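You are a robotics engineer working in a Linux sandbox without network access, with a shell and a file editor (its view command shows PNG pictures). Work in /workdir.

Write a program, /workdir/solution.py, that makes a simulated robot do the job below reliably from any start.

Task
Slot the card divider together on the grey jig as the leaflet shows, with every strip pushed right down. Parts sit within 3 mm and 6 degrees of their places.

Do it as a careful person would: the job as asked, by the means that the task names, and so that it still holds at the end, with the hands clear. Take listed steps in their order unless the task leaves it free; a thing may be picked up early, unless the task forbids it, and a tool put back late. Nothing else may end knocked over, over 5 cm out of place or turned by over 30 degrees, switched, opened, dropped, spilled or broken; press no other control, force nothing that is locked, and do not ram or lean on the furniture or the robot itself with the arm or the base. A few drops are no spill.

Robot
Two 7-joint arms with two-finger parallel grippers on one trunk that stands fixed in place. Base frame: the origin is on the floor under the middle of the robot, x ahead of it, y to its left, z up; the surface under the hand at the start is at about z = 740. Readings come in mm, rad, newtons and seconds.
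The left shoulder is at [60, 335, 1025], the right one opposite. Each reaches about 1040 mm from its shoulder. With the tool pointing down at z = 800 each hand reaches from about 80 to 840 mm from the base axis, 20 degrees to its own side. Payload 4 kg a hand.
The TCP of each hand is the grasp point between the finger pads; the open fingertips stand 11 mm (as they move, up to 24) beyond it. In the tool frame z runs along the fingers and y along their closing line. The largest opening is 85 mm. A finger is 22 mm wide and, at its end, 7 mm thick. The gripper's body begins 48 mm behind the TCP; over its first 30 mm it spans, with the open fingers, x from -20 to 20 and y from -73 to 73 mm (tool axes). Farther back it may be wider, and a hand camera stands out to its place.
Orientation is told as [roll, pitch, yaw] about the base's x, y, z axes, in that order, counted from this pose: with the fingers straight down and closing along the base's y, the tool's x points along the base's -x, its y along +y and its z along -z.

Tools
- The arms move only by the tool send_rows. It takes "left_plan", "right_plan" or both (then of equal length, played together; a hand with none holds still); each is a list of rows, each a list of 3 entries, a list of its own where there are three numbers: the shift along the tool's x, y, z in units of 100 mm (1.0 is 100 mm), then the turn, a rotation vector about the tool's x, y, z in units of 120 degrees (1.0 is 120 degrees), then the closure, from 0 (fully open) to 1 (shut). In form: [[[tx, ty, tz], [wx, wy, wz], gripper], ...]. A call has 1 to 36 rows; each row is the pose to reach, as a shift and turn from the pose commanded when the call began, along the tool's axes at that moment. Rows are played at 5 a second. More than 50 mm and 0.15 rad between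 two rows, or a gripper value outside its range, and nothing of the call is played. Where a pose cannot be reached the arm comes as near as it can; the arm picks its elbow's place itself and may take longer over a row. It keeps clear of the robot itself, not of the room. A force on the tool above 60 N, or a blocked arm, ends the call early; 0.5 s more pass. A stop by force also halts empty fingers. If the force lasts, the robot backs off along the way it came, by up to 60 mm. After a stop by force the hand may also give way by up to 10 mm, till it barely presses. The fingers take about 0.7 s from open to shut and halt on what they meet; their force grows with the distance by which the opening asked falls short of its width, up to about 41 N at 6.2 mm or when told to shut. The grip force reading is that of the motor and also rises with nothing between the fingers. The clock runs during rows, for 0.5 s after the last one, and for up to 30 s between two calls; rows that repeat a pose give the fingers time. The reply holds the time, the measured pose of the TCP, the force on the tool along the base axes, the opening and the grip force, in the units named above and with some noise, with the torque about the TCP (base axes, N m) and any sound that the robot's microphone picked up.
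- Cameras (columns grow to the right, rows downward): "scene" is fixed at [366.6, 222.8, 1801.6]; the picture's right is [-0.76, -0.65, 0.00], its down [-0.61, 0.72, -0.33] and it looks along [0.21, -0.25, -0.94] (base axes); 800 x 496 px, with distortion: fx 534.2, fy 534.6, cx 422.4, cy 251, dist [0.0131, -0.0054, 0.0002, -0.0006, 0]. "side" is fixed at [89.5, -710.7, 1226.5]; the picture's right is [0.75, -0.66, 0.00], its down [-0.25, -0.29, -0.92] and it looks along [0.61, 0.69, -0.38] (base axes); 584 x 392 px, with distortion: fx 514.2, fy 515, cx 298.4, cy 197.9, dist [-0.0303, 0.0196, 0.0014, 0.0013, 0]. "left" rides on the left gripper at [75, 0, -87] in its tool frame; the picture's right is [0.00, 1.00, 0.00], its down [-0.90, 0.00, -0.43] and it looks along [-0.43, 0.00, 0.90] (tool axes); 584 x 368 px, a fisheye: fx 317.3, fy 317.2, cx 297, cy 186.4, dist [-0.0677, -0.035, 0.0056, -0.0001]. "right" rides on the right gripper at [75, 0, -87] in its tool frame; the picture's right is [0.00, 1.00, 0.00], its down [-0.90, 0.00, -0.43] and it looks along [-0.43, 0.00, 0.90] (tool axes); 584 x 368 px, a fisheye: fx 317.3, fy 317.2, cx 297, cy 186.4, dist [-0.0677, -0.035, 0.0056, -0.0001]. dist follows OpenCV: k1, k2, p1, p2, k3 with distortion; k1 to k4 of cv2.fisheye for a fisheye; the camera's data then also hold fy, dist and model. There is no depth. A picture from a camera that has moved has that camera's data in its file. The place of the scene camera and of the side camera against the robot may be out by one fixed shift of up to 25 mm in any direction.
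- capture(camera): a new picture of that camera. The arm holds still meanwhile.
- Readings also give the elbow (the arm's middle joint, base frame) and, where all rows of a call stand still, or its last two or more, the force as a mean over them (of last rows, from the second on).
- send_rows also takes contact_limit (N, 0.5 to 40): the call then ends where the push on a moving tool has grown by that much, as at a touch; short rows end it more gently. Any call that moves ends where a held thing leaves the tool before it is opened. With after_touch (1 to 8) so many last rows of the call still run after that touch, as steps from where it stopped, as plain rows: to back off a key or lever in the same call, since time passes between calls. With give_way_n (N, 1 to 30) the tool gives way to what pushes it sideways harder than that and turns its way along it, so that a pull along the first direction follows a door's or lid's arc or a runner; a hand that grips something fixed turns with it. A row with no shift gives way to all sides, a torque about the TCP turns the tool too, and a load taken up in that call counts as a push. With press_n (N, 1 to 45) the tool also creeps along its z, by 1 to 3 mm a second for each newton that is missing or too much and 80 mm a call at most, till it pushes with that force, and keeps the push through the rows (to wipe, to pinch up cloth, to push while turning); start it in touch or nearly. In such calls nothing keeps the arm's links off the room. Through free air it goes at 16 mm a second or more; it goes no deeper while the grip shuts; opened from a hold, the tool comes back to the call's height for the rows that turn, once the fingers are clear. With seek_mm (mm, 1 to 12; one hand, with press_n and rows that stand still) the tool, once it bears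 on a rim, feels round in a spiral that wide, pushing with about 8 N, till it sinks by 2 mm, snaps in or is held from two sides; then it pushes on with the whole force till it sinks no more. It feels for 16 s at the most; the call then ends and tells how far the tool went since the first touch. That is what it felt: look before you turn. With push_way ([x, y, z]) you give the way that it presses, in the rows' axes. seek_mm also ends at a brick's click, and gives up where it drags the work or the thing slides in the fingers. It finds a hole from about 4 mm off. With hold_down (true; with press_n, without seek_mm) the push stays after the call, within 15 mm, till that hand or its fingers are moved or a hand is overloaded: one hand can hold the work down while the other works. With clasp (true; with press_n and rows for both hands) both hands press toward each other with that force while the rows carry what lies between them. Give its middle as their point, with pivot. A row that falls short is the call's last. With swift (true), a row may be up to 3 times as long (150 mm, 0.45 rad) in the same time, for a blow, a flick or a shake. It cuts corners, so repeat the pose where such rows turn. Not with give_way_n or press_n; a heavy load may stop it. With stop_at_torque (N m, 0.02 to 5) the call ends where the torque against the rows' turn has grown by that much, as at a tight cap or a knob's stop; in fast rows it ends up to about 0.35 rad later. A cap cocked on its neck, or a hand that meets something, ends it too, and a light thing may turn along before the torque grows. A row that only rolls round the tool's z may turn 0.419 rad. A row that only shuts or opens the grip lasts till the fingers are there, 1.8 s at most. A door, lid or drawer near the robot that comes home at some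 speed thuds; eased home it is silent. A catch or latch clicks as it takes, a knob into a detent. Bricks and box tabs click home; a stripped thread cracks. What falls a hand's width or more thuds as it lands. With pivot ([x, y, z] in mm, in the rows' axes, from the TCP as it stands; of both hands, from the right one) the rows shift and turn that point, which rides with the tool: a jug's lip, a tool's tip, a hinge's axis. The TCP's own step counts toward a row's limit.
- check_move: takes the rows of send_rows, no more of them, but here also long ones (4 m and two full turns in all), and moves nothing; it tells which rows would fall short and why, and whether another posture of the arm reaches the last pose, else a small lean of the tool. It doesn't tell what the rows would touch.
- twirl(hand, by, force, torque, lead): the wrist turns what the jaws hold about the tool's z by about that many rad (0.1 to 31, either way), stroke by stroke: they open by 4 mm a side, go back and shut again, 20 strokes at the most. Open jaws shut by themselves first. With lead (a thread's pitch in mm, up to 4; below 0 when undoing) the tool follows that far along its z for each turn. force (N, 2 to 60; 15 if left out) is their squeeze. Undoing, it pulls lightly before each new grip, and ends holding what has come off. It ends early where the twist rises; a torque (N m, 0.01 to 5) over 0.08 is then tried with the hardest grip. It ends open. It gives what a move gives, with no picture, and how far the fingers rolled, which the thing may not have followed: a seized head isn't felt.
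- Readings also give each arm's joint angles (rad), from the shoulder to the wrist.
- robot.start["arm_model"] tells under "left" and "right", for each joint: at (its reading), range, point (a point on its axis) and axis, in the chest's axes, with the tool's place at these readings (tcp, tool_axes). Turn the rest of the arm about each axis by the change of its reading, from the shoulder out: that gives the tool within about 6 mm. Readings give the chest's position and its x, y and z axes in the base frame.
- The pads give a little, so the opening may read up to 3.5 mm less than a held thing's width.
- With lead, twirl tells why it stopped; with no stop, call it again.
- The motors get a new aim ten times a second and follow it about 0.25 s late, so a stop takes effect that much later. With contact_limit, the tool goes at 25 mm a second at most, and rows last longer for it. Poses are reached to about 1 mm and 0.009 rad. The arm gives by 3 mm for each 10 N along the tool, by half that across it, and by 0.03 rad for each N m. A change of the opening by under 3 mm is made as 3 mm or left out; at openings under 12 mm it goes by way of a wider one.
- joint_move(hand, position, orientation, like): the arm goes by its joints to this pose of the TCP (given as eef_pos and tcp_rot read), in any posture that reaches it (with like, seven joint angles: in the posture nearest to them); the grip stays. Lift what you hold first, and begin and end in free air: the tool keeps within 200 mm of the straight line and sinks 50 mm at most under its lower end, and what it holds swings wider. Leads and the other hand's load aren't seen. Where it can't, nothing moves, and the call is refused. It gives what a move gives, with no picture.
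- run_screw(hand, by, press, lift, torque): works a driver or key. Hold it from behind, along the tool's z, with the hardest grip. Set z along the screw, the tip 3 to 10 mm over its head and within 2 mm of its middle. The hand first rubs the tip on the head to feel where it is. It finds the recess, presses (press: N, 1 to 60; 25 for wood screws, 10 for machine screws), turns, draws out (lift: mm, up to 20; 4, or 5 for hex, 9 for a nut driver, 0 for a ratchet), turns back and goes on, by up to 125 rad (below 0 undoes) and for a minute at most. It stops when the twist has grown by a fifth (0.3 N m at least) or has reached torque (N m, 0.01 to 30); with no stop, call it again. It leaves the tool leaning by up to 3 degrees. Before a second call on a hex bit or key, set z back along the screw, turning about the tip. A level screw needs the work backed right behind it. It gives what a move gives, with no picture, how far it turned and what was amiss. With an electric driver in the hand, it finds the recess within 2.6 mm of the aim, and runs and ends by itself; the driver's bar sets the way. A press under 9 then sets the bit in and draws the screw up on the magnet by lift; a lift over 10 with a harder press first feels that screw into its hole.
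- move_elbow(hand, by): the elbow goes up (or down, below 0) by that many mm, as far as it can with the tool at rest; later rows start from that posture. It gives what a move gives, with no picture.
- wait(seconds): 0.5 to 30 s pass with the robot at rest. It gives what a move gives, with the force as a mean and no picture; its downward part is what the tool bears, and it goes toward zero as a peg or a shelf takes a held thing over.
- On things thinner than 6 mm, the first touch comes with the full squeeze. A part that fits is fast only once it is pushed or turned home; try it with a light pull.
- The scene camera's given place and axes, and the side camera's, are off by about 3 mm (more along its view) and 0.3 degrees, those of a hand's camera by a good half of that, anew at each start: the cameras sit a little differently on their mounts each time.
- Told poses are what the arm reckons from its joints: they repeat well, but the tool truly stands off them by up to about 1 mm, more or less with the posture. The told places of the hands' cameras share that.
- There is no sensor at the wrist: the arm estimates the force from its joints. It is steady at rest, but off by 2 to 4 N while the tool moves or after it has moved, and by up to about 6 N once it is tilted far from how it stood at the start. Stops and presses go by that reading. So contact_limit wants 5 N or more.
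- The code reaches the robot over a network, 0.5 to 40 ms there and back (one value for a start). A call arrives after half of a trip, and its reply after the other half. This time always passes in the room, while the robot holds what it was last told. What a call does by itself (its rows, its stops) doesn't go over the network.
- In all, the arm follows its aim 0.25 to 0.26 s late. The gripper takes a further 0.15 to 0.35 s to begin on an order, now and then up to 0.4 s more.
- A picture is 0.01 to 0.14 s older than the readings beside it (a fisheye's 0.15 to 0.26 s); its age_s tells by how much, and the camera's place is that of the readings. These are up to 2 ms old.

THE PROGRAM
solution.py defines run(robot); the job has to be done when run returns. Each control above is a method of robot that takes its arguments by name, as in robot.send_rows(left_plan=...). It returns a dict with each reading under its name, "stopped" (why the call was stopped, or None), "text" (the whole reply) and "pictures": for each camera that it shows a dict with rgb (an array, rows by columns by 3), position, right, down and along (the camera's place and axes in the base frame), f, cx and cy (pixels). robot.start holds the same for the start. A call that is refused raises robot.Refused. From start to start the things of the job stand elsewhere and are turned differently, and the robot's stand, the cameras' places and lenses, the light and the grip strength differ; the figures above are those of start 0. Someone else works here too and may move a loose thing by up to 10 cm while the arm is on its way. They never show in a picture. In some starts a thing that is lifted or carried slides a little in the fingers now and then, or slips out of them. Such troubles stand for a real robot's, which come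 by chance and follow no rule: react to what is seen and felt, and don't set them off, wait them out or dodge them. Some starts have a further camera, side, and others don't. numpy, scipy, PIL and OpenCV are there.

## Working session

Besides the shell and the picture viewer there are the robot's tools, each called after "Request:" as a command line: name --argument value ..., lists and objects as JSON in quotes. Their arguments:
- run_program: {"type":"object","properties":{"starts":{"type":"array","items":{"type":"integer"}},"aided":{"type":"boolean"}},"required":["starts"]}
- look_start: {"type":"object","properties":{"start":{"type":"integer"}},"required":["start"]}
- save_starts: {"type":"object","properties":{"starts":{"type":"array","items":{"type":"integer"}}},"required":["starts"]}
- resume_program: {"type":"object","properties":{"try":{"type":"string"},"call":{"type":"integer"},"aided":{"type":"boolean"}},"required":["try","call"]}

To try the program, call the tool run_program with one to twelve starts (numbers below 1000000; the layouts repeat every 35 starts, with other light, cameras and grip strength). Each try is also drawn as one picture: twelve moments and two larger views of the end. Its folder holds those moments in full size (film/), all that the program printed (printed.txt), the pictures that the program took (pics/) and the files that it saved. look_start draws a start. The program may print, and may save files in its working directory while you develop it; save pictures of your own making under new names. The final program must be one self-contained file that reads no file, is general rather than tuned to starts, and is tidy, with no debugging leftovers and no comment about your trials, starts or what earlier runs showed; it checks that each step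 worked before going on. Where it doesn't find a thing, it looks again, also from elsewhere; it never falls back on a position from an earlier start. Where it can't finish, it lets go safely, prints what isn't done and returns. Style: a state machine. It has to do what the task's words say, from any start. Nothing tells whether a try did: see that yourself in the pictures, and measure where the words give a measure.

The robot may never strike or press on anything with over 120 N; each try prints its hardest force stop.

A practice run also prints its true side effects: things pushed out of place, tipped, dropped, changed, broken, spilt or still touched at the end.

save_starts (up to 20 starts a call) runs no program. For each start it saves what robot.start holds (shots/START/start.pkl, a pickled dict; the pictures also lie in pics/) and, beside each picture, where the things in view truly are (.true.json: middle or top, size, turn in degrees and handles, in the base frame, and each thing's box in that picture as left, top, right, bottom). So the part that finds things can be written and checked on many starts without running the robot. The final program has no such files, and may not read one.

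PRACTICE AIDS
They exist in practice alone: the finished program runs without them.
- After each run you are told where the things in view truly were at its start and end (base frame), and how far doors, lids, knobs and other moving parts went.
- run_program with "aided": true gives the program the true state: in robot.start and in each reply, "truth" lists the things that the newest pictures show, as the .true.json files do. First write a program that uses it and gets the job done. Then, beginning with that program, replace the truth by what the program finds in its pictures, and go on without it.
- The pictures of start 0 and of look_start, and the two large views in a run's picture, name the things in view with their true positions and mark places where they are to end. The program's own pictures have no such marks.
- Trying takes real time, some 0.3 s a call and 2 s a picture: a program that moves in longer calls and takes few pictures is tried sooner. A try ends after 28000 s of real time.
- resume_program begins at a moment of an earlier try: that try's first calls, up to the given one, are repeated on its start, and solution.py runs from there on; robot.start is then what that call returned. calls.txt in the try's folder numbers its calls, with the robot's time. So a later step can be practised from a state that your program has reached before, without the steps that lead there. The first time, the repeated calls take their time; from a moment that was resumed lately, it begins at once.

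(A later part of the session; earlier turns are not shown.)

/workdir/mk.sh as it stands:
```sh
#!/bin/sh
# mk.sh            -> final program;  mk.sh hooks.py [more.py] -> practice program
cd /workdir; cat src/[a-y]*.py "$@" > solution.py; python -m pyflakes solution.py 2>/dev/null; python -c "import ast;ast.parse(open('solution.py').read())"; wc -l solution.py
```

```bash
cd /workdir; cat hooks.py cfg.py; echo ------; cat x3.py; echo -----; cat dev.py; echo ----; cat t14.py t15.py; ls runs | tail -30
```

```text
# ---- practice hooks (never part of the final program)
import pickle,time as _t,traceback
np.set_printoptions(precision=2,suppress=True,linewidth=220)
_log=open('log.txt','w');_shots=[];_G={'state':'','truth':None,'t':0}
def P(*a): print(*a,file=_log,flush=True)
def fr(f): return None if f is None else '(%.1f %.1f %.1f | %.2f)'%(*f.origin,np.degrees(f.yaw))
def _wrap(owner,name,after):
    g=owner if isinstance(owner,dict) else None
    f=g[name] if g else getattr(owner,name)
    def w(*a,**k):
        r=f(*a,**k);after(r,*a,**k);return r
    if g: g[name]=w
    else: setattr(owner,name,w)
def _read(r,h,reply):
    h.reply=reply;_G['t']=reply.get('time_s',0)
    if reply.get('truth') is not None: _G['truth']=reply['truth']
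_wrap(Hand,'read',_read)
def _arr(r,h,reply,goal):
    if not r and not(_G['state']=='press' and 'changed by' in (reply['stopped'] or '')): P('    stop',h.side[0],(reply['stopped'] or [l for l in reply['text'].split('\n') if 'reach' in l][0]).split('):')[-1][:45],'at',h.tool.origin,'goal',goal.origin,'F',np.array(reply[h.side+'_contact_force']),'w',h.width)
_wrap(Hand,'arrive',_arr)
def _look(v,h):
    j=_G['job'];pic=dict(h.reply['pictures'][h.side])
    _shots.append(dict(tag=_G['state'],pic=pic,truth=h.reply.get('truth'),at=h.tool.origin,axes=h.tool.axes,side=h.side,width=h.width,shift=h.camera_shift,n=11-len(j.to_do),
      fix=[(None if f.frame is None else (f.frame.origin,f.frame.axes),[(k.name,p.origin,p.axes) for k,p in f.strips]) for f in j.fixtures],drop=_G.get('drop')))
    v.index=len(_shots)-1
def _lk(h):
    h.reply=r=h.robot.capture(camera=h.side);_G['truth']=r.get('truth');v=View(r['pictures'][h.side],h);_look(v,h);return v
Hand.look=_lk
def _tr(name,near):
    ts=[t for t in _G['truth'] or [] if name in t['name']]
    if not ts: return ''
    t=min(ts,key=lambda t:np.linalg.norm(np.array(t['centre'])-near));return 'true %s yaw %.1f tilt %s z %s'%(t['centre'],t['yaw']+90,t['tilt'],t['foot_top_z'])
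_wrap(globals(),'locate',lambda r,v,*a,**k:P('    locate #%d'%v.index,fr(r[0]),'%.2f'%r[1],_tr('jig' if k.get('red_tops') else 'stand',r[0].origin)))
_wrap(globals(),'slide_to_fit',lambda r,v,k,s,o:P('    slide %.1f %.2f'%(s.to_local(r[0].origin)[1],r[1]),fr(r[0]),_tr('divider strip',r[0].origin)))
_wrap(Hold,'update',lambda r,h,v,t:P('    hold #%d m %.2f sink %.1f tilt %.1f line %.1f %.3f'%(v.index,h.match,h.sink,np.degrees(h.tilt),*h.line),fr(t@h.strip),_tr('divider strip',(t@h.strip).origin)))
def _state(name):
    f=getattr(Job,name)
    def w(j):
        _G['state']=name;_G['job']=j;P('%s n=%d t=%.0f cpu=%.0f'%(name.upper(),11-len(j.to_do),_G['t'],_t.process_time()));_snap(j,name);return f(j)
    setattr(Job,name,w)
CFG=dict(drops=None,resume=None,salt=0)
_snaps=[]
def _snap(j,name):
    d={k:v for k,v in j.__dict__.items() if k not in('robot','hands')}
    _snaps.append(dict(state=name,t=_G['t'],job=_pk(d),hands={s:_pk({k:v for k,v in h.__dict__.items() if k not in('robot','reply')}) for s,h in j.hands.items()}))
def _pk(o):
    if isinstance(o,Kind): return ('K',o.name)
    if isinstance(o,Frame): return ('F',o.origin.copy(),o.axes.copy())
    if isinstance(o,Fixture): return ('X',_pk({k:v for k,v in o.__dict__.items() if k!='body'}))
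    if isinstance(o,Hold): return ('H',_pk(o.__dict__))
    if isinstance(o,Counter): return ('C',)
    if isinstance(o,dict): return ('D',[(_pk(k),_pk(v)) for k,v in o.items()])
    if isinstance(o,(list,tuple)): return ('L' if isinstance(o,list) else 'T',[_pk(v) for v in o])
    return ('V',o if not isinstance(o,View) else None)
def _up(o):
    k=o[0]
    if k=='K': return LONG if o[1]=='long' else SHORT
    if k=='F': return Frame(o[1],o[2])
    if k=='X': return _up(o[1])
    if k=='H': h=Hold.__new__(Hold);h.__dict__.update(_up(o[1]));return h
    if k=='C': return Counter()
    if k=='D': return {_up(a):_up(b) for a,b in o[1]}
    if k in 'LT': return (list if k=='L' else tuple)(_up(v) for v in o[1])
    return o[1]
_mv=Hand.move
def _move(h,*goals,**k):
    j=_G.get('job');n=11-len(j.to_do) if j else -1;plan=_G['plan']
    if _G['state']=='carry' and h.holding and plan.get(n) and len(goals)>1:
        share=plan[n].pop(0);poses=[p for a,b in zip((h.aim,*goals),goals) for p in way(a,b,k.get('step',45.0))]
        m=int(share*(len(poses)+1));poses=(poses+poses[-1:]*4)[:m+3];rows=h.plan(poses);key=h.side+'_plan'
        for r in rows[key][m:]: r[2]=1-13/85
        h.arrive(h.robot.send_rows(**rows),poses[-1]);h.width=13;_G['drop']=(n,share);P('  FORCED DROP',n,'%.2f'%share,h.tool.origin);return False
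    return _mv(h,*goals,**k)
Hand.move=_move
_jr=Job.run
def _jrun(j):
    if not CFG['resume']: return _jr(j)
    sn=[s for s in pickle.load(open('/workdir/runs/%s/snaps.pkl'%CFG['resume'],'rb')) if abs(s['t']-j.robot.start['time_s'])<0.25][-1]
    d=_up(sn['job'])
    for f,v in zip(j.fixtures,d.pop('fixtures')): f.__dict__.update(v)
    d.pop('jig');d.pop('stands');j.__dict__.update(d)
    for s,h in j.hands.items(): h.__dict__.update(_up(sn['hands'][s]))
    _jr(j,State[sn['state'].upper()])
Job.run=_jrun
_run=run
def run(robot):
    rng=np.random.default_rng(int(abs(sum(robot.start['left_joint angles'])+sum(robot.start['right_eef_pos']))*1000)+CFG['salt']);_G['plan']=CFG['drops'](rng) if CFG['drops'] else {};P('plan',_G['plan'])
    for s in State:
        if s is not State.DONE: _state(s.name.lower())
    try: _run(robot)
    except Exception: P(traceback.format_exc());print('CRASH')
    finally:
        j=_G['job'];P('END todo',len(j.to_do),'t',_G['t'],'shift',[h.camera_shift for h in j.hands.values()],[(fr(f.frame),fr(f.home)) for f in j.fixtures])
        pickle.dump(_shots,open('shots.pkl','wb'));pickle.dump(_snaps,open('snaps.pkl','wb'))
CFG['drops']=lambda g:{int(g.integers(0,9)):[g.uniform(.15,.95)]}
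------


def run(robot):
    np.set_printoptions(precision=1,suppress=True,linewidth=200)
    h=Hand(robot,'left')
    def T(name='long divider strip',pr=True):
        ts=[t for t in robot.capture(camera='left')['truth'] if name==t['name'] and ('stand' in name or t['centre'][0]<600 and t['centre'][1]>150)] or [t for t in robot.capture(camera='scene')['truth'] if name==t['name'] and ('stand' in name or t['centre'][0]<600 and t['centre'][1]>150)];t=ts[0]
        if pr: print('  ',t['centre'],t['tilt'],t['foot_top_z'],end='')
        return Frame.level(*t['centre'][:2],740,np.radians(wrap(t['yaw']+90,180)))
    op=50
    for b0,dep,steps in ((0.12,0.5,((2,7,6),(4,7,9),(8,7,12),(15,12,15))),(0.4,0.5,((2,23,6),(4,23,9),(8,23,12),(15,23,15))),(0.7,0.5,((2,40,6),(4,40,9),(8,40,12),(15,40,15)))):
        h.look_down([480,350],np.pi);S=T();hinge=T('long strip stand').child([-100,0,0]);print()
        def pose(alpha,beta,push):
            ax=hinge.axes@turn(Y,-beta)@tool_axes(np.pi/2)
            edge=hinge.to_base([-70*np.cos(alpha)+push,0,70*np.sin(alpha)])
            side=np.sign(ax[:,1]@hinge.axes[:,0])
            return Frame(edge-ax@[0,-side*op/2,tip_depth(op)],ax)
        g=hinge.to_local(S.origin)[0]+35-10;p=pose(0,b0,g)
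        h.travel(p.shifted(18*Z),op);print('touch',h.feel(p.shifted(-6*Z),6),h.tool.origin-p.origin);dz=h.tool.origin[2]-p.origin[2]-dep
        h.move(p.shifted(dz*Z),pose(0,b0,3).shifted(dz*Z),step=5);T();print()
        for a,b,push in steps:
            g=pose(np.radians(a),np.radians(b),push).shifted(dz*Z);h.move(g,step=1.5);print(a,h.tool.origin-g.origin,end='');T();print()
        h.move(h.aim.shifted(-15*X));h.move(h.aim.shifted(30*Z))
-----
"""Offline helpers (development only)."""
import glob,pickle,sys
for f in sorted(glob.glob('/workdir/src/[a-y]*.py')): exec(compile(open(f).read(),f,'exec'))
from dump import sheet
np.set_printoptions(precision=2,suppress=True,linewidth=200)
class FakeHand:
    def __init__(s,x,shift=(0,0,0)):
        s.tool=Frame(x['at'],x['axes']);s.camera_shift=np.array(x.get('shift',shift),float);s.width=x.get('width',3 if x['tag'] in('grip','hover') else 85)
def view(x,shift=(0,0,0)): return View(x['pic'],FakeHand(x,shift))
def tframe(t,z=None):
    return Frame.level(*t['centre'][:2],t['centre'][2] if z is None else z,np.radians(t['yaw']+90))
def tblocks(truth):
    b=[]
    for t in truth:
        n=t['name']
        if n=='divider jig': b+=jig_blocks(tframe(t,740))
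        elif 'stand' in n: b+=stand_blocks(LONG if 'long' in n else SHORT,tframe(t,740))
        elif 'strip' in n and t['tilt']<3: b+=strip_blocks(LONG if 'long' in n else SHORT,tframe(t))
    return b
def load(run): return pickle.load(open(f'/workdir/runs/{run}/shots.pkl','rb'))
def fixtures(x):
    fs=[Fixture('long',partial(stand_blocks,LONG),100,'left'),Fixture('short',partial(stand_blocks,SHORT),117.5,'right'),Fixture('jig',jig_blocks,107.5,'left')]
    for f,(fr,st) in zip(fs,x['fix']):
        f.frame=None if fr is None else Frame(*fr);f.strips=[(LONG if k=='long' else SHORT,Frame(o,a)) for k,o,a in st]
    return fs
----
from dev import *
import time
def case(run,sl=slice(-5,None)):
    s=load(run);x=s[-1];kind=LONG if x['side']=='left' else SHORT;B=[b for f in fixtures(x) for b in f.blocks()]
    return kind,[view(y) for y in s[sl]],B,view(s[-5]).position,s
if __name__=='__main__':
  ims=[]
  for run,k in (('017_start202',1),('017_start205',3),('017_start201',1)):
    kind,V,B,mid,s=case(run);t0=time.time();e=Evidence(V[k],B,mid);print(time.time()-t0)
    c=np.s_[160:560,160:560]
    fl=lattice(*[np.arange(720)]*2,[0])+[*e.corner,740];im=cv2.remap(V[k].rgb-6,V[k].project(fl).reshape(720,720,2).astype(np.float32),None,1)
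    a=np.dstack([np.clip(-e.area,0,1),np.clip(e.area,0,1),0*e.area])*255
    hsv=np.dstack([np.angle(e.edges)%(2*np.pi)*90/np.pi,255+0*e.area,np.abs(e.edges)*255]).astype(np.uint8)
    ims+=[np.clip(i[c],0,255).astype(np.uint8)[::-1,::-1] for i in (im,a,cv2.cvtColor(hsv,cv2.COLOR_HSV2RGB))]
  sheet(ims,'v/a.png',3,1)
from dev import *
from t14 import case
import time
def draw(v,rgb,kind,S,col=(255,0,255)):
    im=np.ascontiguousarray(rgb).copy();h=kind.length/2;sl=35 if kind.slots_up else -35
    L=[[(0,-h,-35),(0,h,-35),(0,h,35),(0,-h,35),(0,-h,-35)]]+[[(0,y,0),(0,y,sl)] for y in kind.slots]
    for l in L:
        pts=np.concatenate([np.linspace(a,b,12) for a,b in zip(l,l[1:])]);cv2.polylines(im,[(v.project(S.to_base(pts))*16).astype(np.int32)],False,col,1,cv2.LINE_AA,4)
    return im
def desc(S): 
    a=S.axes;return '%s yaw %.1f pitch %.1f up %.1f'%(S.origin,wrap(np.degrees(S.yaw),180),np.degrees(np.arcsin(a[2,1])),np.degrees(np.arccos(a[2,2])))
def truth_of(s,S):
    ts=[t for x in s for t in x['truth'] or [] if 'divider strip' in t['name']]
    if not ts: return ''
    t=min(ts,key=lambda t:np.linalg.norm(t['centre']-S.origin));return '| err %s yaw %.0f tilt %s z %s'%(S.origin-t['centre'],wrap(t['yaw']+90,180),t['tilt'],t['foot_top_z'])
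if __name__=='__main__':
    ims=[]
    for run in sys.argv[1:]:
        kind,V,B,mid,s=case(run);t0=time.time();S,sc=find_stray(kind,V,B,mid)
        print(run,'%.1fs %.2f'%(time.time()-t0,sc),desc(S),truth_of(s[-5:],S))
        ims.append(draw(V[1],s[-4]['pic']['rgb'],kind,S)[30:330,80:500])
    sheet(ims,'v/a.png',4,0.85)
007_start52
007_start63
007_start68
008_start103
008_start138
008_start17
008_start68
009_start13
009_start3
010_start13
010_start2
010_start5
010_start9
011_start103
012_start103
013_start103
014_start103
015_start103
016_start103
017_start201
017_start202
017_start203
017_start204
017_start205
017_start206
017_start207
017_start208
018_start208
019_start208
020_start208
```

```bash
cd /workdir
echo "CFG['drops']=None" > cfg.py; ./mk.sh hooks.py cfg.py
```

```text
1092 solution.py
```

Request:
run_program --starts '[103,211,212]' --aided true

```text
start 103: the program ran to its end; ended at 776 s after 400 calls; force stops 0; side effects: none; picture: runs/021_start103/film.png
truly, at the start (base frame, mm): divider jig middle [628.0, 16.0, 763.0], turned -90.0 degrees; long divider strip middle [557.0, 360.0, 781.0], turned -96.0 degrees; long divider strip middle [595.0, 356.0, 781.0], turned -96.0 degrees; long divider strip middle [633.0, 352.0, 781.0], turned -96.0 degrees; long divider strip middle [671.0, 348.0, 781.0], turned -96.0 degrees; long divider strip middle [708.0, 344.0, 781.0], turned -96.0 degrees; short divider strip middle [533.0, -275.0, 781.0], turned -90.0 degrees; short divider strip middle [571.0, -275.0, 781.0], turned -90.0 degrees; short divider strip middle [609.0, -275.0, 781.0], turned -90.0 degrees; short divider strip middle [647.0, -275.0, 781.0], turned -90.0 degrees; short divider strip middle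 [685.0, -275.0, 781.0], turned -90.0 degrees; short divider strip middle [723.0, -275.0, 781.0], turned -90.0 degrees; short strip stand middle [628.0, -275.0, 755.0], turned -90.0 degrees; long strip stand middle [633.0, 352.0, 755.0], turned -96.0 degrees
truly, at the end (base frame, mm): divider jig middle [627.0, 14.0, 763.0], turned -90.0 degrees; long divider strip middle [703.0, 15.0, 795.0], turned -90.0 degrees; long divider strip middle [665.0, 15.0, 795.0], turned -90.0 degrees; long divider strip middle [627.0, 14.0, 795.0], turned -90.0 degrees; long divider strip middle [589.0, 14.0, 795.0], turned -90.0 degrees; long divider strip middle [551.0, 14.0, 795.0], turned -90.0 degrees; short divider strip middle [627.0, 109.0, 795.0], turned -180.0 degrees; short divider strip middle [628.0, -81.0, 795.0], turned -180.0 degrees; short divider strip middle [627.0, 71.0, 795.0], turned -180.0 degrees; short divider strip middle [627.0, 33.0, 795.0], turned 180.0 degrees; short divider strip middle [627.0, -5.0, 795.0], turned -180.0 degrees; short divider strip middle [627.0, -43.0, 795.0], turned -180.0 degrees; long strip stand middle [630.0, 352.0, 755.0], turned -97.0 degrees; short strip stand middle [625.0, -275.0, 755.0], turned -90.0 degrees

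start 211: the program ran to its end; ended at 642 s after 334 calls; force stops 0; side effects: none; picture: runs/021_start211/film.png
truly, at the start (base frame, mm): divider jig middle [628.0, 66.0, 763.0], turned -90.0 degrees; long divider strip middle [558.0, 372.0, 781.0], turned -93.0 degrees; long divider strip middle [595.0, 370.0, 781.0], turned -93.0 degrees; long divider strip middle [633.0, 368.0, 781.0], turned -93.0 degrees; long divider strip middle [671.0, 366.0, 781.0], turned -93.0 degrees; long divider strip middle [709.0, 364.0, 781.0], turned -93.0 degrees; short divider strip middle [533.0, -225.0, 781.0], turned -90.0 degrees; short divider strip middle [571.0, -225.0, 781.0], turned -90.0 degrees; short divider strip middle [609.0, -225.0, 781.0], turned -90.0 degrees; short divider strip middle [647.0, -225.0, 781.0], turned -90.0 degrees; short divider strip middle [685.0, -225.0, 781.0], turned -90.0 degrees; short divider strip middle [723.0, -225.0, 781.0], turned -90.0 degrees; short strip stand middle [628.0, -225.0, 755.0], turned -90.0 degrees; long strip stand middle [633.0, 368.0, 755.0], turned -93.0 degrees
truly, at the end (base frame, mm): divider jig middle [629.0, 67.0, 763.0], turned -89.0 degrees; long divider strip middle [705.0, 68.0, 795.0], turned -89.0 degrees; long divider strip middle [667.0, 68.0, 795.0], turned -89.0 degrees; long divider strip middle [629.0, 68.0, 795.0], turned -89.0 degrees; long divider strip middle [591.0, 67.0, 795.0], turned -89.0 degrees; long divider strip middle [553.0, 67.0, 795.0], turned -89.0 degrees; short divider strip middle [628.0, 162.0, 795.0], turned -179.0 degrees; short divider strip middle [630.0, -28.0, 795.0], turned -179.0 degrees; short divider strip middle [629.0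, 125.0, 795.0], turned -179.0 degrees; short divider strip middle [629.0, 87.0, 795.0], turned -179.0 degrees; short divider strip middle [629.0, 49.0, 795.0], turned -179.0 degrees; short divider strip middle [629.0, 11.0, 795.0], turned -179.0 degrees; long strip stand middle [631.0, 368.0, 755.0], turned -93.0 degrees; short strip stand middle [623.0, -225.0, 755.0], turned -90.0 degrees

start 212: the program ran to its end; ended at 698 s after 315 calls; force stops 0; side effects: dv long4 is still touched; picture: runs/021_start212/film.png
truly, at the start (base frame, mm): divider jig middle [678.0, -34.0, 763.0], turned -90.0 degrees; long divider strip middle [601.0, 300.0, 781.0], turned -86.0 degrees; long divider strip middle [639.0, 302.0, 781.0], turned -86.0 degrees; long divider strip middle [677.0, 305.0, 781.0], turned -86.0 degrees; long divider strip middle [715.0, 308.0, 781.0], turned -86.0 degrees; long divider strip middle [753.0, 310.0, 781.0], turned -86.0 degrees; short divider strip middle [583.0, -325.0, 781.0], turned -90.0 degrees; short divider strip middle [621.0, -325.0, 781.0], turned -90.0 degrees; short divider strip middle [659.0, -325.0, 781.0], turned -90.0 degrees; short divider strip middle [697.0, -325.0, 781.0], turned -90.0 degrees; short divider strip middle [735.0, -325.0, 781.0], turned -90.0 degrees; short divider strip middle [773.0, -325.0, 781.0], turned -90.0 degrees; short strip stand middle [678.0, -325.0, 755.0], turned -90.0 degrees; long strip stand middle [677.0, 305.0, 755.0], turned -86.0 degrees
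truly, at the end (base frame, mm): divider jig middle [536.0, -34.0, 763.0], turned -90.0 degrees; long divider strip middle [611.0, -34.0, 795.0], turned -90.0 degrees; long divider strip middle [573.0, -34.0, 795.0], turned -90.0 degrees; long divider strip middle [536.0, -34.0, 795.0], turned -90.0 degrees; long divider strip middle [500.0, -35.0, 808.0], turned -90.0 degrees; long divider strip middle [746.0, 311.0, 781.0], turned -85.0 degrees; short divider strip middle [583.0, -325.0, 781.0], turned -90.0 degrees; short divider strip middle [621.0, -325.0, 781.0], turned -90.0 degrees; short divider strip middle [659.0, -325.0, 781.0], turned -90.0 degrees; short divider strip middle [697.0, -325.0, 781.0], turned -90.0 degrees; short divider strip middle [735.0, -325.0, 781.0], turned -90.0 degrees; short divider strip middle [773.0, -325.0, 781.0], turned -90.0 degrees; short strip stand middle [678.0, -325.0, 755.0], turned -90.0 degrees; long strip stand middle [670.0, 304.0, 755.0], turned -85.0 degrees; divider leaflet middle [919.0, -8.0, 873.0], turned -93.0 degrees
Stopped, with 8 strips not in place: set_down
```

```bash
cd /workdir; tail -22 runs/021_start212/log.txt; grep -c . runs/021_start211/log.txt; grep -E "stop|PUT_BACK|END" runs/021_start211/log.txt runs/021_start103/log.txt | cut -c1-220 | tail -20; cat dump.py
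```

```text
CARRY n=3 t=660 cpu=73
    hold #53 m 0.99 sink 0.1 tilt -0.0 line 0.1 -0.006 (497.1 -34.8 848.6 | -0.10) true [497.0, -36.0, 849.0] yaw 0.0 tilt 0 z [813.0, 884.0]
INSERT n=3 t=664 cpu=75
    stop l  the force on the tool changed by as much as  at [498.4 -30.6 841.1] goal [499.14 -32.67 821.15] F [ 0.4 -0.3 -0.3] w 3.2
    hold #54 m 0.97 sink -0.5 tilt 4.6 line 0.1 0.000 (498.4 -32.4 807.6 | -0.27) true [498.0, -33.0, 808.0] yaw 0.0 tilt 5 z [762.0, 853.0]
CARRY n=3 t=671 cpu=76
    hold #55 m 0.88 sink -1.4 tilt 2.4 line -0.9 0.012 (497.5 -34.9 850.2 | -0.23) true [497.0, -37.0, 849.0] yaw 0.0 tilt 0 z [813.0, 884.0]
INSERT n=3 t=674 cpu=77
    stop l  the force on the tool changed by as much as  at [498.3 -31.5 839.9] goal [497.93 -31.27 819.1 ] F [0.  1.7 2.4] w 3.2
    hold #56 m 0.96 sink -0.8 tilt 7.7 line -0.4 -0.002 (498.2 -32.5 806.9 | -0.36) true [498.0, -34.0, 807.0] yaw 0.0 tilt 6 z [760.0, 854.0]
CARRY n=3 t=681 cpu=79
    hold #57 m 0.96 sink -0.9 tilt 7.6 line -0.1 -0.002 (497.2 -36.0 848.9 | -0.26) true [497.0, -37.0, 849.0] yaw 0.0 tilt 0 z [813.0, 884.0]
INSERT n=3 t=684 cpu=80
    stop l  the force on the tool changed by as much as  at [498.1 -35.3 843.5] goal [498.66 -35.04 819.56] F [ 0.4 -0.2 -1. ] w 2.7
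    hold #58 m 0.93 sink -0.9 tilt 12.7 line -0.1 -0.002 (498.2 -34.5 811.1 | -0.36) true [498.0, -35.0, 811.0] yaw 0.0 tilt 5 z [764.0, 858.0]
CARRY n=3 t=690 cpu=81
    hold #59 m 0.93 sink -0.7 tilt 12.8 line -0.1 -0.002 (497.4 -35.0 849.8 | -0.67) true [497.0, -36.0, 850.0] yaw -1.0 tilt 0 z [814.0, 885.0]
INSERT n=3 t=693 cpu=82
    stop l  the force on the tool changed by as much as  at [499.7 -37.1 839.9] goal [499.45 -36.15 818.55] F [ 0.2 -0.4 -0.5] w 2.7
    hold #60 m 0.80 sink -3.5 tilt 18.5 line -0.4 -0.004 (499.6 -42.4 809.4 | 0.12) true [500.0, -35.0, 808.0] yaw 0.0 tilt 6 z [760.0, 856.0]
SET_DOWN n=3 t=698 cpu=83
END todo 8 t 698.2 shift [array([-1.21, -0.09, -2.25]), array([-0.77,  3.38, -3.14])] [('(672.2 305.2 740.0 | 4.60)', '(676.6 305.6 740.0 | 4.38)'), ('(677.9 -323.7 740.0 | 0.04)', '(677.9 -323.7 740.0 | 0.04)'), ('(535.9 -34.1 740.0 | -0.32)', '(678.2 -32.7 740.0 | 0.14)')]
149
runs/021_start211/log.txt:PUT_BACK n=11 t=617 cpu=75
runs/021_start211/log.txt:END todo 0 t 641.8 shift [array([-1.03,  0.09,  1.72]), array([-0.41,  0.93,  2.58])] [('(631.3 370.3 740.0 | -2.91)', '(633.1 369.4 740.0 | -2.75)'), ('(624.5 -224.6 740.0 | 0.44)', '(628.2 -22
runs/021_start103/log.txt:    stop l  the force on the tool changed by as much as  at [568.4  16.9 828.8] goal [568.44  17.42 820.84] F [-0.4 -0.6  3.5] w 2.8
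runs/021_start103/log.txt:    stop l  the force on the tool changed by as much as  at [530.4  16.1 831.7] goal [529.74  15.1  821.01] F [-1.1  1.9  0.1] w 2.8
runs/021_start103/log.txt:    stop l  the force on the tool changed by as much as  at [530.4  16.6 828.5] goal [530.23  17.42 820.8 ] F [-0.5  0.1  4.2] w 3.2
runs/021_start103/log.txt:    stop l  the force on the tool changed by as much as  at [492.7  14.6 845.8] goal [493.69  15.97 821.24] F [ 0.  -0.9  0.8] w 2.8
runs/021_start103/log.txt:    stop l  the force on the tool changed by as much as  at [492.8  18.6 828.2] goal [492.57  17.96 820.75] F [-0.6  0.5  3.5] w 2.8
runs/021_start103/log.txt:    stop l  the force on the tool changed by as much as  at [454.6  17.3 829.9] goal [455.18  16.14 821.68] F [-0.7  0.   2.3] w 2.8
runs/021_start103/log.txt:    stop l  the force on the tool changed by as much as  at [415.9  14.4 843.6] goal [416.65  15.52 820.12] F [ 1.  -1.8 -0.1] w 2.8
runs/021_start103/log.txt:    stop l  the force on the tool changed by as much as  at [417.   16.  845.6] goal [416.93  15.51 819.88] F [-0.3  0.1 -0.3] w 2.8
runs/021_start103/log.txt:    stop l  the force on the tool changed by as much as  at [416.2  15.7 828.2] goal [416.33  15.31 819.83] F [-1.9  1.   2.8] w 2.8
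runs/021_start103/log.txt:    stop r  the force on the tool changed by as much as  at [510.5 111.7 829.6] goal [511.01 111.36 821.55] F [ 0.7 -1.8  1.6] w 2.8
runs/021_start103/log.txt:    stop r  the force on the tool changed by as much as  at [511.2 -78.1 828.9] goal [511.19 -78.07 821.67] F [0.  0.2 2.6] w 2.8
runs/021_start103/log.txt:    stop r  the force on the tool changed by as much as  at [509.8  73.8 828. ] goal [510.06  74.8  820.36] F [-0.3 -2.8  3.7] w 2.8
runs/021_start103/log.txt:    stop r  the force on the tool changed by as much as  at [511.2  35.6 829.3] goal [511.23  35.89 821.32] F [ 2.  -2.5  2.7] w 2.8
runs/021_start103/log.txt:    stop r  the force on the tool changed by as much as  at [509.4  -2.4 828. ] goal [509.34  -2.67 819.87] F [ 1.2 -0.2  2.6] w 2.8
runs/021_start103/log.txt:    stop r  the force on the tool changed by as much as  at [512.5 -40.1 828.4] goal [512.47 -40.28 820.24] F [ 2.3 -0.2  2.2] w 2.8
runs/021_start103/log.txt:PUT_BACK n=11 t=710 cpu=87
runs/021_start103/log.txt:PUT_BACK n=11 t=750 cpu=91
runs/021_start103/log.txt:END todo 0 t 776.4 shift [array([-0.18,  0.  ,  1.02]), array([0.  , 0.75, 0.  ])] [('(629.7 352.1 740.0 | -6.55)', '(632.2 351.8 740.0 | -6.30)'), ('(625.1 -274.6 740.0 | -0.26)', '(628.1 -274.
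import sys,pickle,cv2,numpy as np
def sheet(ims,out,cols,scale=1.0):
    ims=[cv2.resize(i,None,fx=scale,fy=scale,interpolation=cv2.INTER_CUBIC if scale>1 else cv2.INTER_AREA) for i in ims]
    h=max(i.shape[0] for i in ims);w=max(i.shape[1] for i in ims);rows=(len(ims)+cols-1)//cols
    M=np.zeros((rows*h,cols*w,3),np.uint8)
    for k,i in enumerate(ims):
        if i.ndim==2: i=np.dstack([i]*3)
        M[k//cols*h:k//cols*h+i.shape[0],k%cols*w:k%cols*w+i.shape[1]]=i[...,::-1]
    cv2.imwrite(out,M)
if __name__=='__main__':
    s=pickle.load(open(sys.argv[1]+'/shots.pkl','rb'))
    if len(sys.argv)==2: print([(i,x['tag'],x['side'][0],x.get('n')) for i,x in enumerate(s)])
    else: sheet([s[int(i)]['pic']['rgb'] for i in sys.argv[4:]],'v/a.png',int(sys.argv[2]),float(sys.argv[3]))
```

View /workdir/runs/021_start212/film.png

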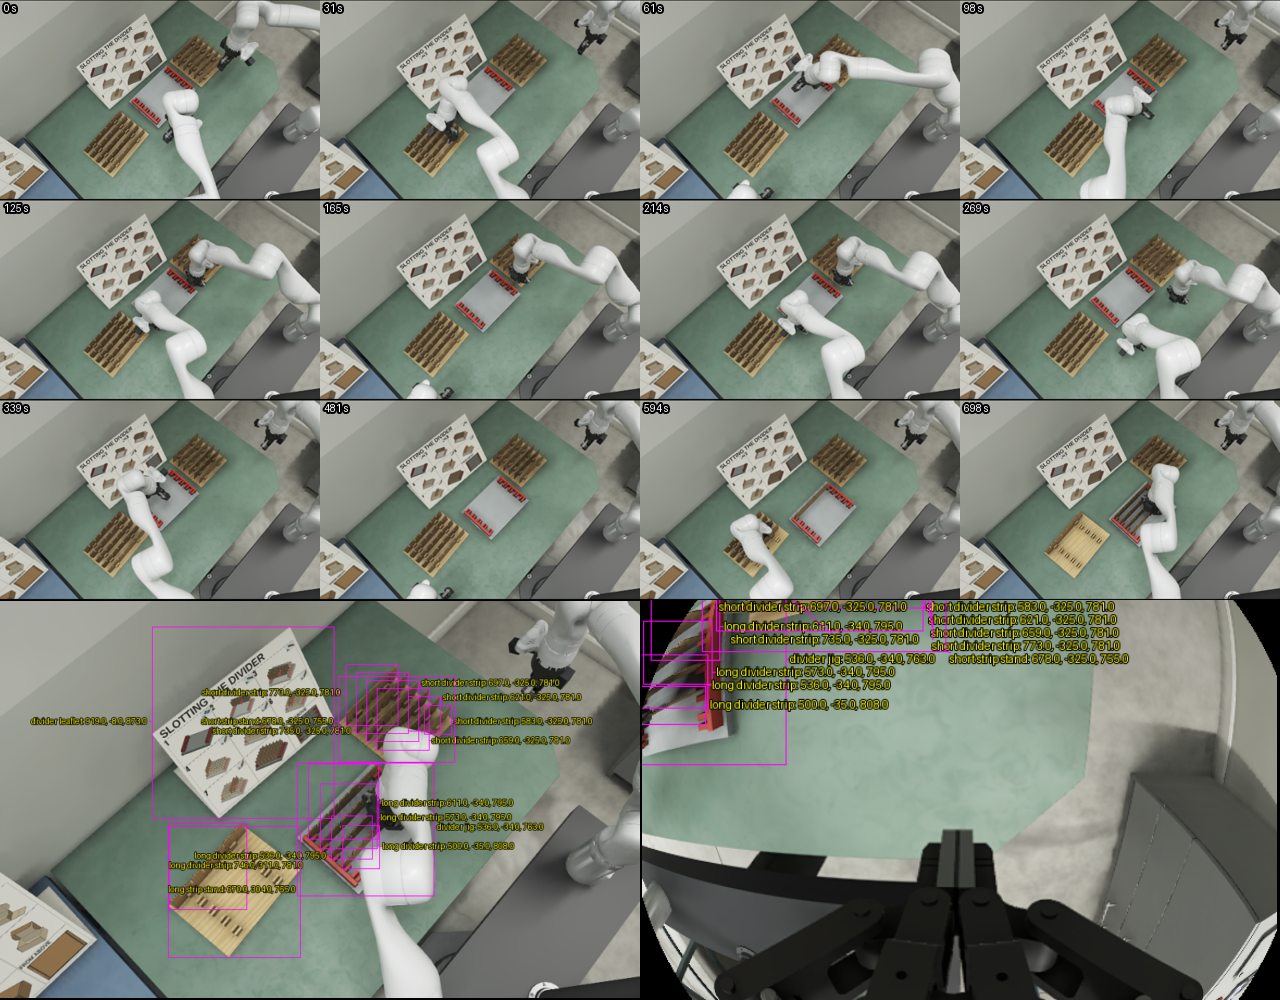

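```bash
cd /workdir; for r in runs/021_* runs/017_* runs/012_*; do echo "$r L: $(grep -E 'hold' $r/log.txt | head -5 | sed -E 's/.*line ([-0-9.]+ [-0-9.]+).*/\1/' | tr '\n' ',') R: $(grep -E 'hold' $r/log.txt | tail -3 | sed -E 's/.*line ([-0-9.]+ [-0-9.]+).*/\1/' | tr '\n' ',')"; grep -E 'locate' $r/log.txt | sed -n '7,10p' | sed -E 's/ +locate //; s/tilt.*//' | tr '\n' ';'; echo; done; grep -n -B1 -A3 -E "^NEXT_STRIP" runs/021_start212/log.txt | grep -E "locate.*763" | cut -c1-120
```

```text
runs/021_start103 L: 0.1 0.002,0.1 0.002,0.3 0.002,0.1 0.000,0.5 0.002, R: 0.3 0.000,-0.1 0.002,0.4 0.004,
#6 (627.3 16.0 740.2 | 0.14) 0.53 true [628.0, 16.0, 763.0] yaw 0.0 ;#7 (627.7 16.0 740.0 | -0.04) 0.60 true [628.0, 16.0, 763.0] yaw 0.0 ;#8 (488.5 17.9 739.5 | -2.84) 0.00 true [609.0, 16.0, 763.0] yaw 0.0 ;#9 (608.6 15.4 738.8 | 0.14) 0.60 true [609.0, 16.0, 763.0] yaw 0.0 ;
runs/021_start211 L: -0.3 -0.002,-0.3 -0.002,-0.2 -0.002,-0.1 -0.002,-0.3 0.002, R: -0.1 0.000,-0.2 0.000,0.0 0.000,
#6 (628.4 68.7 743.0 | 0.29) 0.57 true [628.0, 66.0, 763.0] yaw 0.0 ;#7 (628.2 68.0 742.5 | 0.21) 0.55 true [628.0, 66.0, 763.0] yaw 0.0 ;#8 (488.6 71.6 739.5 | -0.80) 0.00 true [602.0, 69.0, 763.0] yaw -1.0 ;#9 (602.2 71.4 741.5 | -0.75) 0.63 true [602.0, 69.0, 763.0] yaw -1.0 ;
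runs/021_start212 L: 0.2 -0.004,0.1 -0.004,-0.1 -0.004,0.1 -0.006,0.1 0.000, R: -0.1 -0.002,-0.1 -0.002,-0.4 -0.004,
#6 (678.2 -32.7 739.5 | 0.14) 0.55 true [678.0, -34.0, 763.0] yaw 0.0 ;#7 (677.3 -32.8 739.8 | 0.12) 0.57 true [678.0, -34.0, 763.0] yaw 0.0 ;#8 (516.8 -34.8 740.0 | 2.81) 0.00 true [662.0, -32.0, 763.0] yaw -1.0 ;#9 (663.7 -32.4 741.0 | -0.52) 0.59 true [662.0, -32.0, 763.0] yaw -1.0 ;
runs/017_start201 L: 0.1 0.000,-0.5 -0.002,0.2 0.000,0.0 -0.002,-0.1 -0.002, R: 0.2 0.000,0.0 -0.002,-0.1 -0.002,
#6 (680.3 -84.9 738.2 | -0.02) 0.53 true [678.0, -84.0, 763.0] yaw 0.0 ;#7 (679.2 -84.8 738.2 | 0.04) 0.52 true [678.0, -84.0, 763.0] yaw 0.0 ;#8 (615.2 -84.4 741.2 | -0.24) 0.33 true [628.0, -84.0, 763.0] yaw 0.0 ;#9 (571.2 -85.2 746.2 | 2.74) 0.21 true [603.0, -84.0, 763.0] yaw -1.0 ;
runs/017_start202 L: 0.6 0.002,0.9 0.002,0.5 0.002,0.7 0.000,0.8 0.002, R: 0.0 0.004,0.1 0.004,0.0 0.004,
#6 (677.9 17.0 738.2 | 0.20) 0.49 true [678.0, 16.0, 763.0] yaw 0.0 ;#7 (677.7 16.3 739.8 | 0.01) 0.58 true [678.0, 16.0, 763.0] yaw 0.0 ;#8 (620.8 15.9 739.5 | 0.17) 0.28 true [634.0, 16.0, 763.0] yaw 0.0 ;#9 (634.5 16.8 738.8 | 0.26) 0.55 true [634.0, 16.0, 763.0] yaw 0.0 ;
runs/017_start203 L:  R: 
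#6 (627.5 15.4 738.5 | 0.12) 0.49 true [628.0, 16.0, 763.0] yaw 0.0 ;#7 (627.4 15.4 739.8 | 0.13) 0.56 true [628.0, 16.0, 763.0] yaw 0.0 ;#8 (619.9 14.5 739.8 | 0.44) 0.57 true [620.0, 16.0, 763.0] yaw 0.0 ;#9 (603.6 14.4 739.2 | 0.34) 0.55 true [603.0, 15.0, 763.0] yaw 0.0 ;
runs/017_start204 L: 0.6 0.002, R: 0.6 0.002,
#6 (676.6 -32.7 739.5 | 0.20) 0.58 true [678.0, -34.0, 763.0] yaw 0.0 ;#7 (677.3 -33.1 739.5 | 0.14) 0.58 true [678.0, -34.0, 763.0] yaw 0.0 ;#8 (634.6 -32.6 741.2 | -0.21) 0.57 true [635.0, -34.0, 763.0] yaw 0.0 ;#9 (590.6 -32.4 741.2 | -0.10) 0.58 true [591.0, -34.0, 763.0] yaw 0.0 ;
runs/017_start205 L: -0.4 0.002,-0.4 0.002,-0.5 0.002,-0.1 0.000,-0.3 0.000, R: 0.0 -0.004,-0.5 0.000,1.0 0.004,
#6 (728.4 64.7 739.8 | 0.14) 0.49 true [728.0, 66.0, 763.0] yaw 0.0 ;#7 (728.4 64.9 741.0 | -0.14) 0.58 true [728.0, 66.0, 763.0] yaw 0.0 ;#8 (674.9 63.7 741.0 | 0.29) 0.34 true [688.0, 65.0, 763.0] yaw 0.0 ;#9 (654.2 64.4 740.8 | -0.36) 0.34 true [667.0, 66.0, 763.0] yaw 0.0 ;
runs/017_start206 L: -0.2 0.000,-0.3 0.000,-0.2 0.000, R: -0.2 0.000,-0.3 0.000,-0.2 0.000,
#6 (728.8 -84.0 739.2 | 0.05) 0.54 true [728.0, -84.0, 763.0] yaw 0.0 ;#7 (727.8 -83.6 740.5 | -0.04) 0.57 true [728.0, -84.0, 763.0] yaw 0.0 ;#8 (648.5 -83.4 740.5 | -0.42) 0.46 true [686.0, -83.0, 763.0] yaw 0.0 ;#9 (517.7 -80.2 741.5 | -2.23) 0.07 true [686.0, -83.0, 763.0] yaw 0.0 ;
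runs/017_start207 L: 0.7 -0.002, R: 0.7 -0.002,
#6 (629.4 -82.3 740.2 | -0.19) 0.56 true [628.0, -84.0, 763.0] yaw 0.0 ;#7 (629.3 -82.1 740.5 | 0.11) 0.57 true [628.0, -84.0, 763.0] yaw 0.0 ;#8 (569.2 -81.6 740.8 | -0.28) 0.28 true [583.0, -82.0, 763.0] yaw -1.0 ;#9 (582.0 -81.4 740.8 | -0.49) 0.56 true [583.0, -82.0, 763.0] yaw -1.0 ;
runs/017_start208 L: -0.1 -0.002,-0.2 0.000,-0.2 0.000, R: -0.1 -0.002,-0.2 0.000,-0.2 0.000,
#6 (628.5 15.7 740.2 | -0.04) 0.48 true [628.0, 16.0, 763.0] yaw 0.0 ;#7 (628.2 15.9 740.2 | 0.06) 0.53 true [628.0, 16.0, 763.0] yaw 0.0 ;#8 (600.4 15.6 740.2 | 0.30) 0.54 true [600.0, 16.0, 763.0] yaw 0.0 ;#9 (572.7 15.4 740.8 | 0.09) 0.58 true [572.0, 16.0, 763.0] yaw 0.0 ;
runs/012_start103 L: 0.3 0.000,0.4 0.002,0.2 0.002,0.4 0.002,0.5 0.000, R: 0.0 0.002,0.1 0.002,-0.2 0.002,
#6 (626.6 16.3 741.0 | 0.03) 0.56 true [628.0, 16.0, 763.0] yaw 0.0 ;#7 (627.8 15.7 741.0 | -0.04) 0.60 true [628.0, 16.0, 763.0] yaw 0.0 ;#8 (471.8 27.5 736.5 | -2.18) 0.03 true [566.0, 52.0, 763.0] yaw -2.0 ;#9 (564.7 52.2 741.2 | -1.87) 0.60 true [566.0, 52.0, 763.0] yaw -2.0 ;
14-    locate #8 (516.8 -34.8 740.0 | 2.81) 0.00 true [662.0, -32.0, 763.0] yaw -1.0 tilt 0 z [740.0, 786.0]
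15-    locate #9 (663.7 -32.4 741.0 | -0.52) 0.59 true [662.0, -32.0, 763.0] yaw -1.0 tilt 0 z [740.0, 786.0]
16-    locate #10 (662.4 -31.7 740.0 | -0.52) 0.59 true [662.0, -32.0, 763.0] yaw -1.0 tilt 0 z [740.0, 786.0]
19-    locate #11 (528.8 -31.6 740.8 | -0.16) 0.00 true [643.0, -33.0, 763.0] yaw 0.0 tilt 0 z [740.0, 786.0]
20-    locate #12 (643.3 -31.7 740.2 | -0.19) 0.54 true [643.0, -33.0, 763.0] yaw 0.0 tilt 0 z [740.0, 786.0]
21-    locate #13 (643.9 -32.6 740.2 | -0.19) 0.60 true [643.0, -33.0, 763.0] yaw 0.0 tilt 0 z [740.0, 786.0]
24-    locate #14 (509.7 -32.1 740.5 | 0.01) 0.00 true [624.0, -33.0, 763.0] yaw 0.0 tilt 0 z [740.0, 786.0]
25-    locate #15 (624.5 -31.9 740.5 | -0.06) 0.58 true [624.0, -33.0, 763.0] yaw 0.0 tilt 0 z [740.0, 786.0]
26-    locate #16 (624.6 -32.6 740.2 | -0.21) 0.59 true [624.0, -33.0, 763.0] yaw 0.0 tilt 0 z [740.0, 786.0]
29-    locate #17 (533.9 -40.6 741.0 | 1.99) 0.00 true [696.0, -39.0, 763.0] yaw 0.0 tilt 0 z [740.0, 786.0]
30-    locate #18 (696.9 -38.5 741.8 | 0.00) 0.58 true [696.0, -39.0, 763.0] yaw 0.0 tilt 0 z [740.0, 786.0]
31-    locate #19 (696.6 -38.5 740.2 | 0.15) 0.61 true [696.0, -39.0, 763.0] yaw 0.0 tilt 0 z [740.0, 786.0]
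34-    locate #20 (525.6 -23.7 740.8 | -2.56) 0.00 true [677.0, -32.0, 763.0] yaw -3.0 tilt 0 z [740.0, 786.0]
35-    locate #21 (677.6 -30.7 741.2 | -2.92) 0.58 true [677.0, -32.0, 763.0] yaw -3.0 tilt 0 z [740.0, 786.0]
36-    locate #22 (678.1 -30.8 740.0 | -2.62) 0.58 true [677.0, -32.0, 763.0] yaw -3.0 tilt 0 z [740.0, 786.0]
39-    locate #23 (535.0 -33.5 735.8 | 1.75) 0.00 true [654.0, -32.0, 763.0] yaw -2.0 tilt 0 z [740.0, 786.0]
40-    locate #24 (654.3 -31.0 741.0 | -1.30) 0.57 true [654.0, -32.0, 763.0] yaw -2.0 tilt 0 z [740.0, 786.0]
41-    locate #25 (654.5 -31.9 739.8 | -1.50) 0.57 true [654.0, -32.0, 763.0] yaw -2.0 tilt 0 z [740.0, 786.0]
44-    locate #26 (520.0 -28.8 739.8 | -1.35) 0.00 true [634.0, -32.0, 763.0] yaw -2.0 tilt 0 z [740.0, 786.0]
45-    locate #27 (635.1 -30.5 740.8 | -1.38) 0.59 true [634.0, -32.0, 763.0] yaw -2.0 tilt 0 z [740.0, 786.0]
46-    locate #28 (634.0 -31.7 739.8 | -1.32) 0.59 true [634.0, -32.0, 763.0] yaw -2.0 tilt 0 z [740.0, 786.0]
49-    locate #29 (530.2 -28.2 741.5 | -4.13) 0.00 true [613.0, -32.0, 763.0] yaw -1.0 tilt 0 z [740.0, 786.0]
50-    locate #30 (613.6 -31.2 740.5 | -0.94) 0.58 true [613.0, -32.0, 763.0] yaw -1.0 tilt 0 z [740.0, 786.0]
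51-    locate #31 (613.4 -31.7 740.0 | -0.90) 0.58 true [613.0, -32.0, 763.0] yaw -1.0 tilt 0 z [740.0, 786.0]
54-    locate #32 (512.1 -32.0 740.5 | -0.41) 0.00 true [588.0, -33.0, 763.0] yaw -1.0 tilt 0 z [740.0, 786.0]
55-    locate #33 (588.7 -32.3 740.8 | -0.53) 0.58 true [588.0, -33.0, 763.0] yaw -1.0 tilt 0 z [740.0, 786.0]
56-    locate #34 (588.2 -32.3 739.8 | -0.42) 0.62 true [588.0, -33.0, 763.0] yaw -1.0 tilt 0 z [740.0, 786.0]
59-    locate #35 (516.4 -32.5 740.2 | -0.37) 0.00 true [554.0, -33.0, 763.0] yaw -1.0 tilt 0 z [740.0, 786.0]
60-    locate #36 (554.8 -32.4 740.2 | -0.36) 0.57 true [554.0, -33.0, 763.0] yaw -1.0 tilt 0 z [740.0, 786.0]
61-    locate #37 (554.5 -32.9 739.8 | -0.32) 0.60 true [554.0, -33.0, 763.0] yaw -1.0 tilt 0 z [740.0, 786.0]
64-    locate #38 (535.0 -32.9 739.8 | -0.29) 0.59 true [536.0, -34.0, 763.0] yaw 0.0 tilt 0 z [740.0, 786.0]
74-    locate #42 (536.0 -33.0 739.8 | -0.25) 0.62 true [536.0, -34.0, 763.0] yaw 0.0 tilt 0 z [740.0, 786.0]
84-    locate #46 (536.0 -33.1 740.0 | -0.24) 0.60 true [536.0, -34.0, 763.0] yaw 0.0 tilt 0 z [740.0, 786.0]
94-    locate #50 (535.9 -34.1 740.5 | -0.32) 0.59 true [536.0, -34.0, 763.0] yaw 0.0 tilt 0 z [740.0, 786.0]
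```

View /workdir/start0/pics/000_side.png

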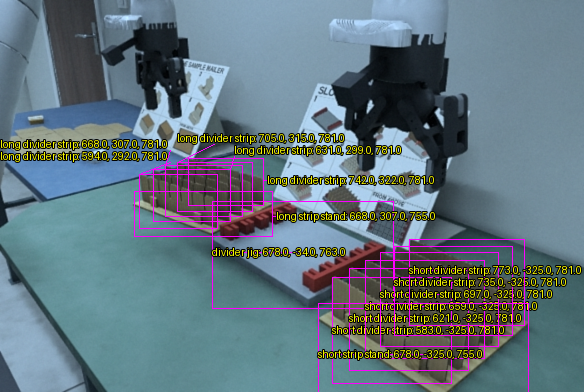

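```bash
cd /workdir; cat x1.py; cat runs/016_start103/printed.txt | cut -c1-200 | head -40; grep -n "send_rows" runs/021_start212/calls.txt | sed -n 14,28p | cut -c1-260
```

```text
def run(robot):
    np.set_printoptions(precision=1,suppress=True,linewidth=200)
    H={s:Hand(robot,s) for s in SHOULDER};hands=list(H.values());L,R=hands
    def T():
        t=[t for t in robot.capture(camera='scene')['truth'] if 'jig' in t['name']][0];print('jig',t['centre'],t['yaw']);return Frame.level(*t['centre'][:2],740,np.radians(t['yaw']+90))
    for h in hands: h.park()
    for goal in (Frame.level(628,16,740,0),Frame.level(480,-30,740,0.1)):
        jig=T()
        loc=[Frame(np.array([-60,OUTWARD[h.side]*(WALL_OUT+11),32+tip_depth(0)]),tool_axes(-OUTWARD[h.side]*np.pi/2)) for h in hands]
        for h,l in zip(hands,loc): h.travel(jig@l.shifted(OUTWARD[h.side]*5*Y+30*Z),0)
        print(move_together(hands,[jig@l.shifted(OUTWARD[h.side]*5*Y) for h,l in zip(hands,loc)],step=5,contact_limit=10))
        for d in (9,18):
            plans={}
            for h,l in zip(hands,loc): g=jig@l.shifted(-OUTWARD[h.side]*d*Y);plans.update(h.plan([g]*3));h.aim=g
            r=robot.send_rows(**plans)
            for h in hands: h.read(r)
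            print(d,[(r[h.side+'_contact_force'],jig.to_local(h.tool.origin),h.width) for h in hands],r['stopped'])
            if abs(r['left_contact_force'][1]-r['right_contact_force'][1])>84: break
        gs=[goal@l.shifted(-OUTWARD[h.side]*d*Y) for h,l in zip(hands,loc)]
        print(move_together(hands,gs,step=10),[goal.to_local(h.tool.origin) for h in hands])
        r=robot.wait(seconds=0.5);print(r['left_contact_force'],r['right_contact_force'])
        move_together(hands,[goal@l.shifted(OUTWARD[h.side]*5*Y) for h,l in zip(hands,loc)],step=10)
        move_together(hands,[h.aim.shifted(100*Z) for h in hands])
        for h in hands: h.park()
    T()
jig [477.0, 52.0, 763.0] -92.0
True
9 [([-0.3, 17.7, 3.9], array([-59.7, 150.6,  56.3]), 0.0), ([-0.4, -15.5, 7.2], array([ -60.2, -149.8,   55.7]), 0.0)] None
18 [([-0.1, 31.7, 4.6], array([-59.8, 150.4,  56.4]), 0.0), ([0.1, -31.1, 10.5], array([ -60.2, -149.6,   55.8]), 0.0)] None
True [array([-62.7, 151.4,  55.2]), array([ -63.1, -148.9,   53.9])]
[-11.7, 25.4, 5.7] [-3.8, -23.6, 1.3]
jig [622.0, 17.0, 763.0] -90.0
True
9 [([-2.5, 14.9, 4.8], array([-58.6, 150.4,  56.9]), 0.0), ([2.2, -14.3, 3.4], array([ -59.6, -150.1,   56.2]), 0.0)] None
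18 [([-3.3, 26.4, 6.3], array([-58.7, 150.2,  57. ]), 0.0), ([-0.8, -25.7, 5.9], array([ -59.6, -149.9,   56.3]), 0.0)] None
True [array([-54. , 151.8,  57. ]), array([ -55.8, -148.5,   56.2])]
[4.8, 34.1, 8.7] [11.1, -29.2, 3.5]
jig [485.0, -28.0, 763.0] -85.0
24:24 72.5 s send_rows
25:25 76.0 s send_rows
26:26 78.9 s send_rows
27:27 80.4 s send_rows
28:28 81.1 s send_rows
29:29 84.8 s send_rows
30:30 86.0 s send_rows
31:31 87.0 s send_rows
32:32 88.0 s send_rows
33:33 91.5 s send_rows
34:34 92.4 s send_rows
35:35 98.5 s send_rows
37:37 103.9 s send_rows
39:39 110.1 s send_rows
41:41 115.3 s send_rows
```

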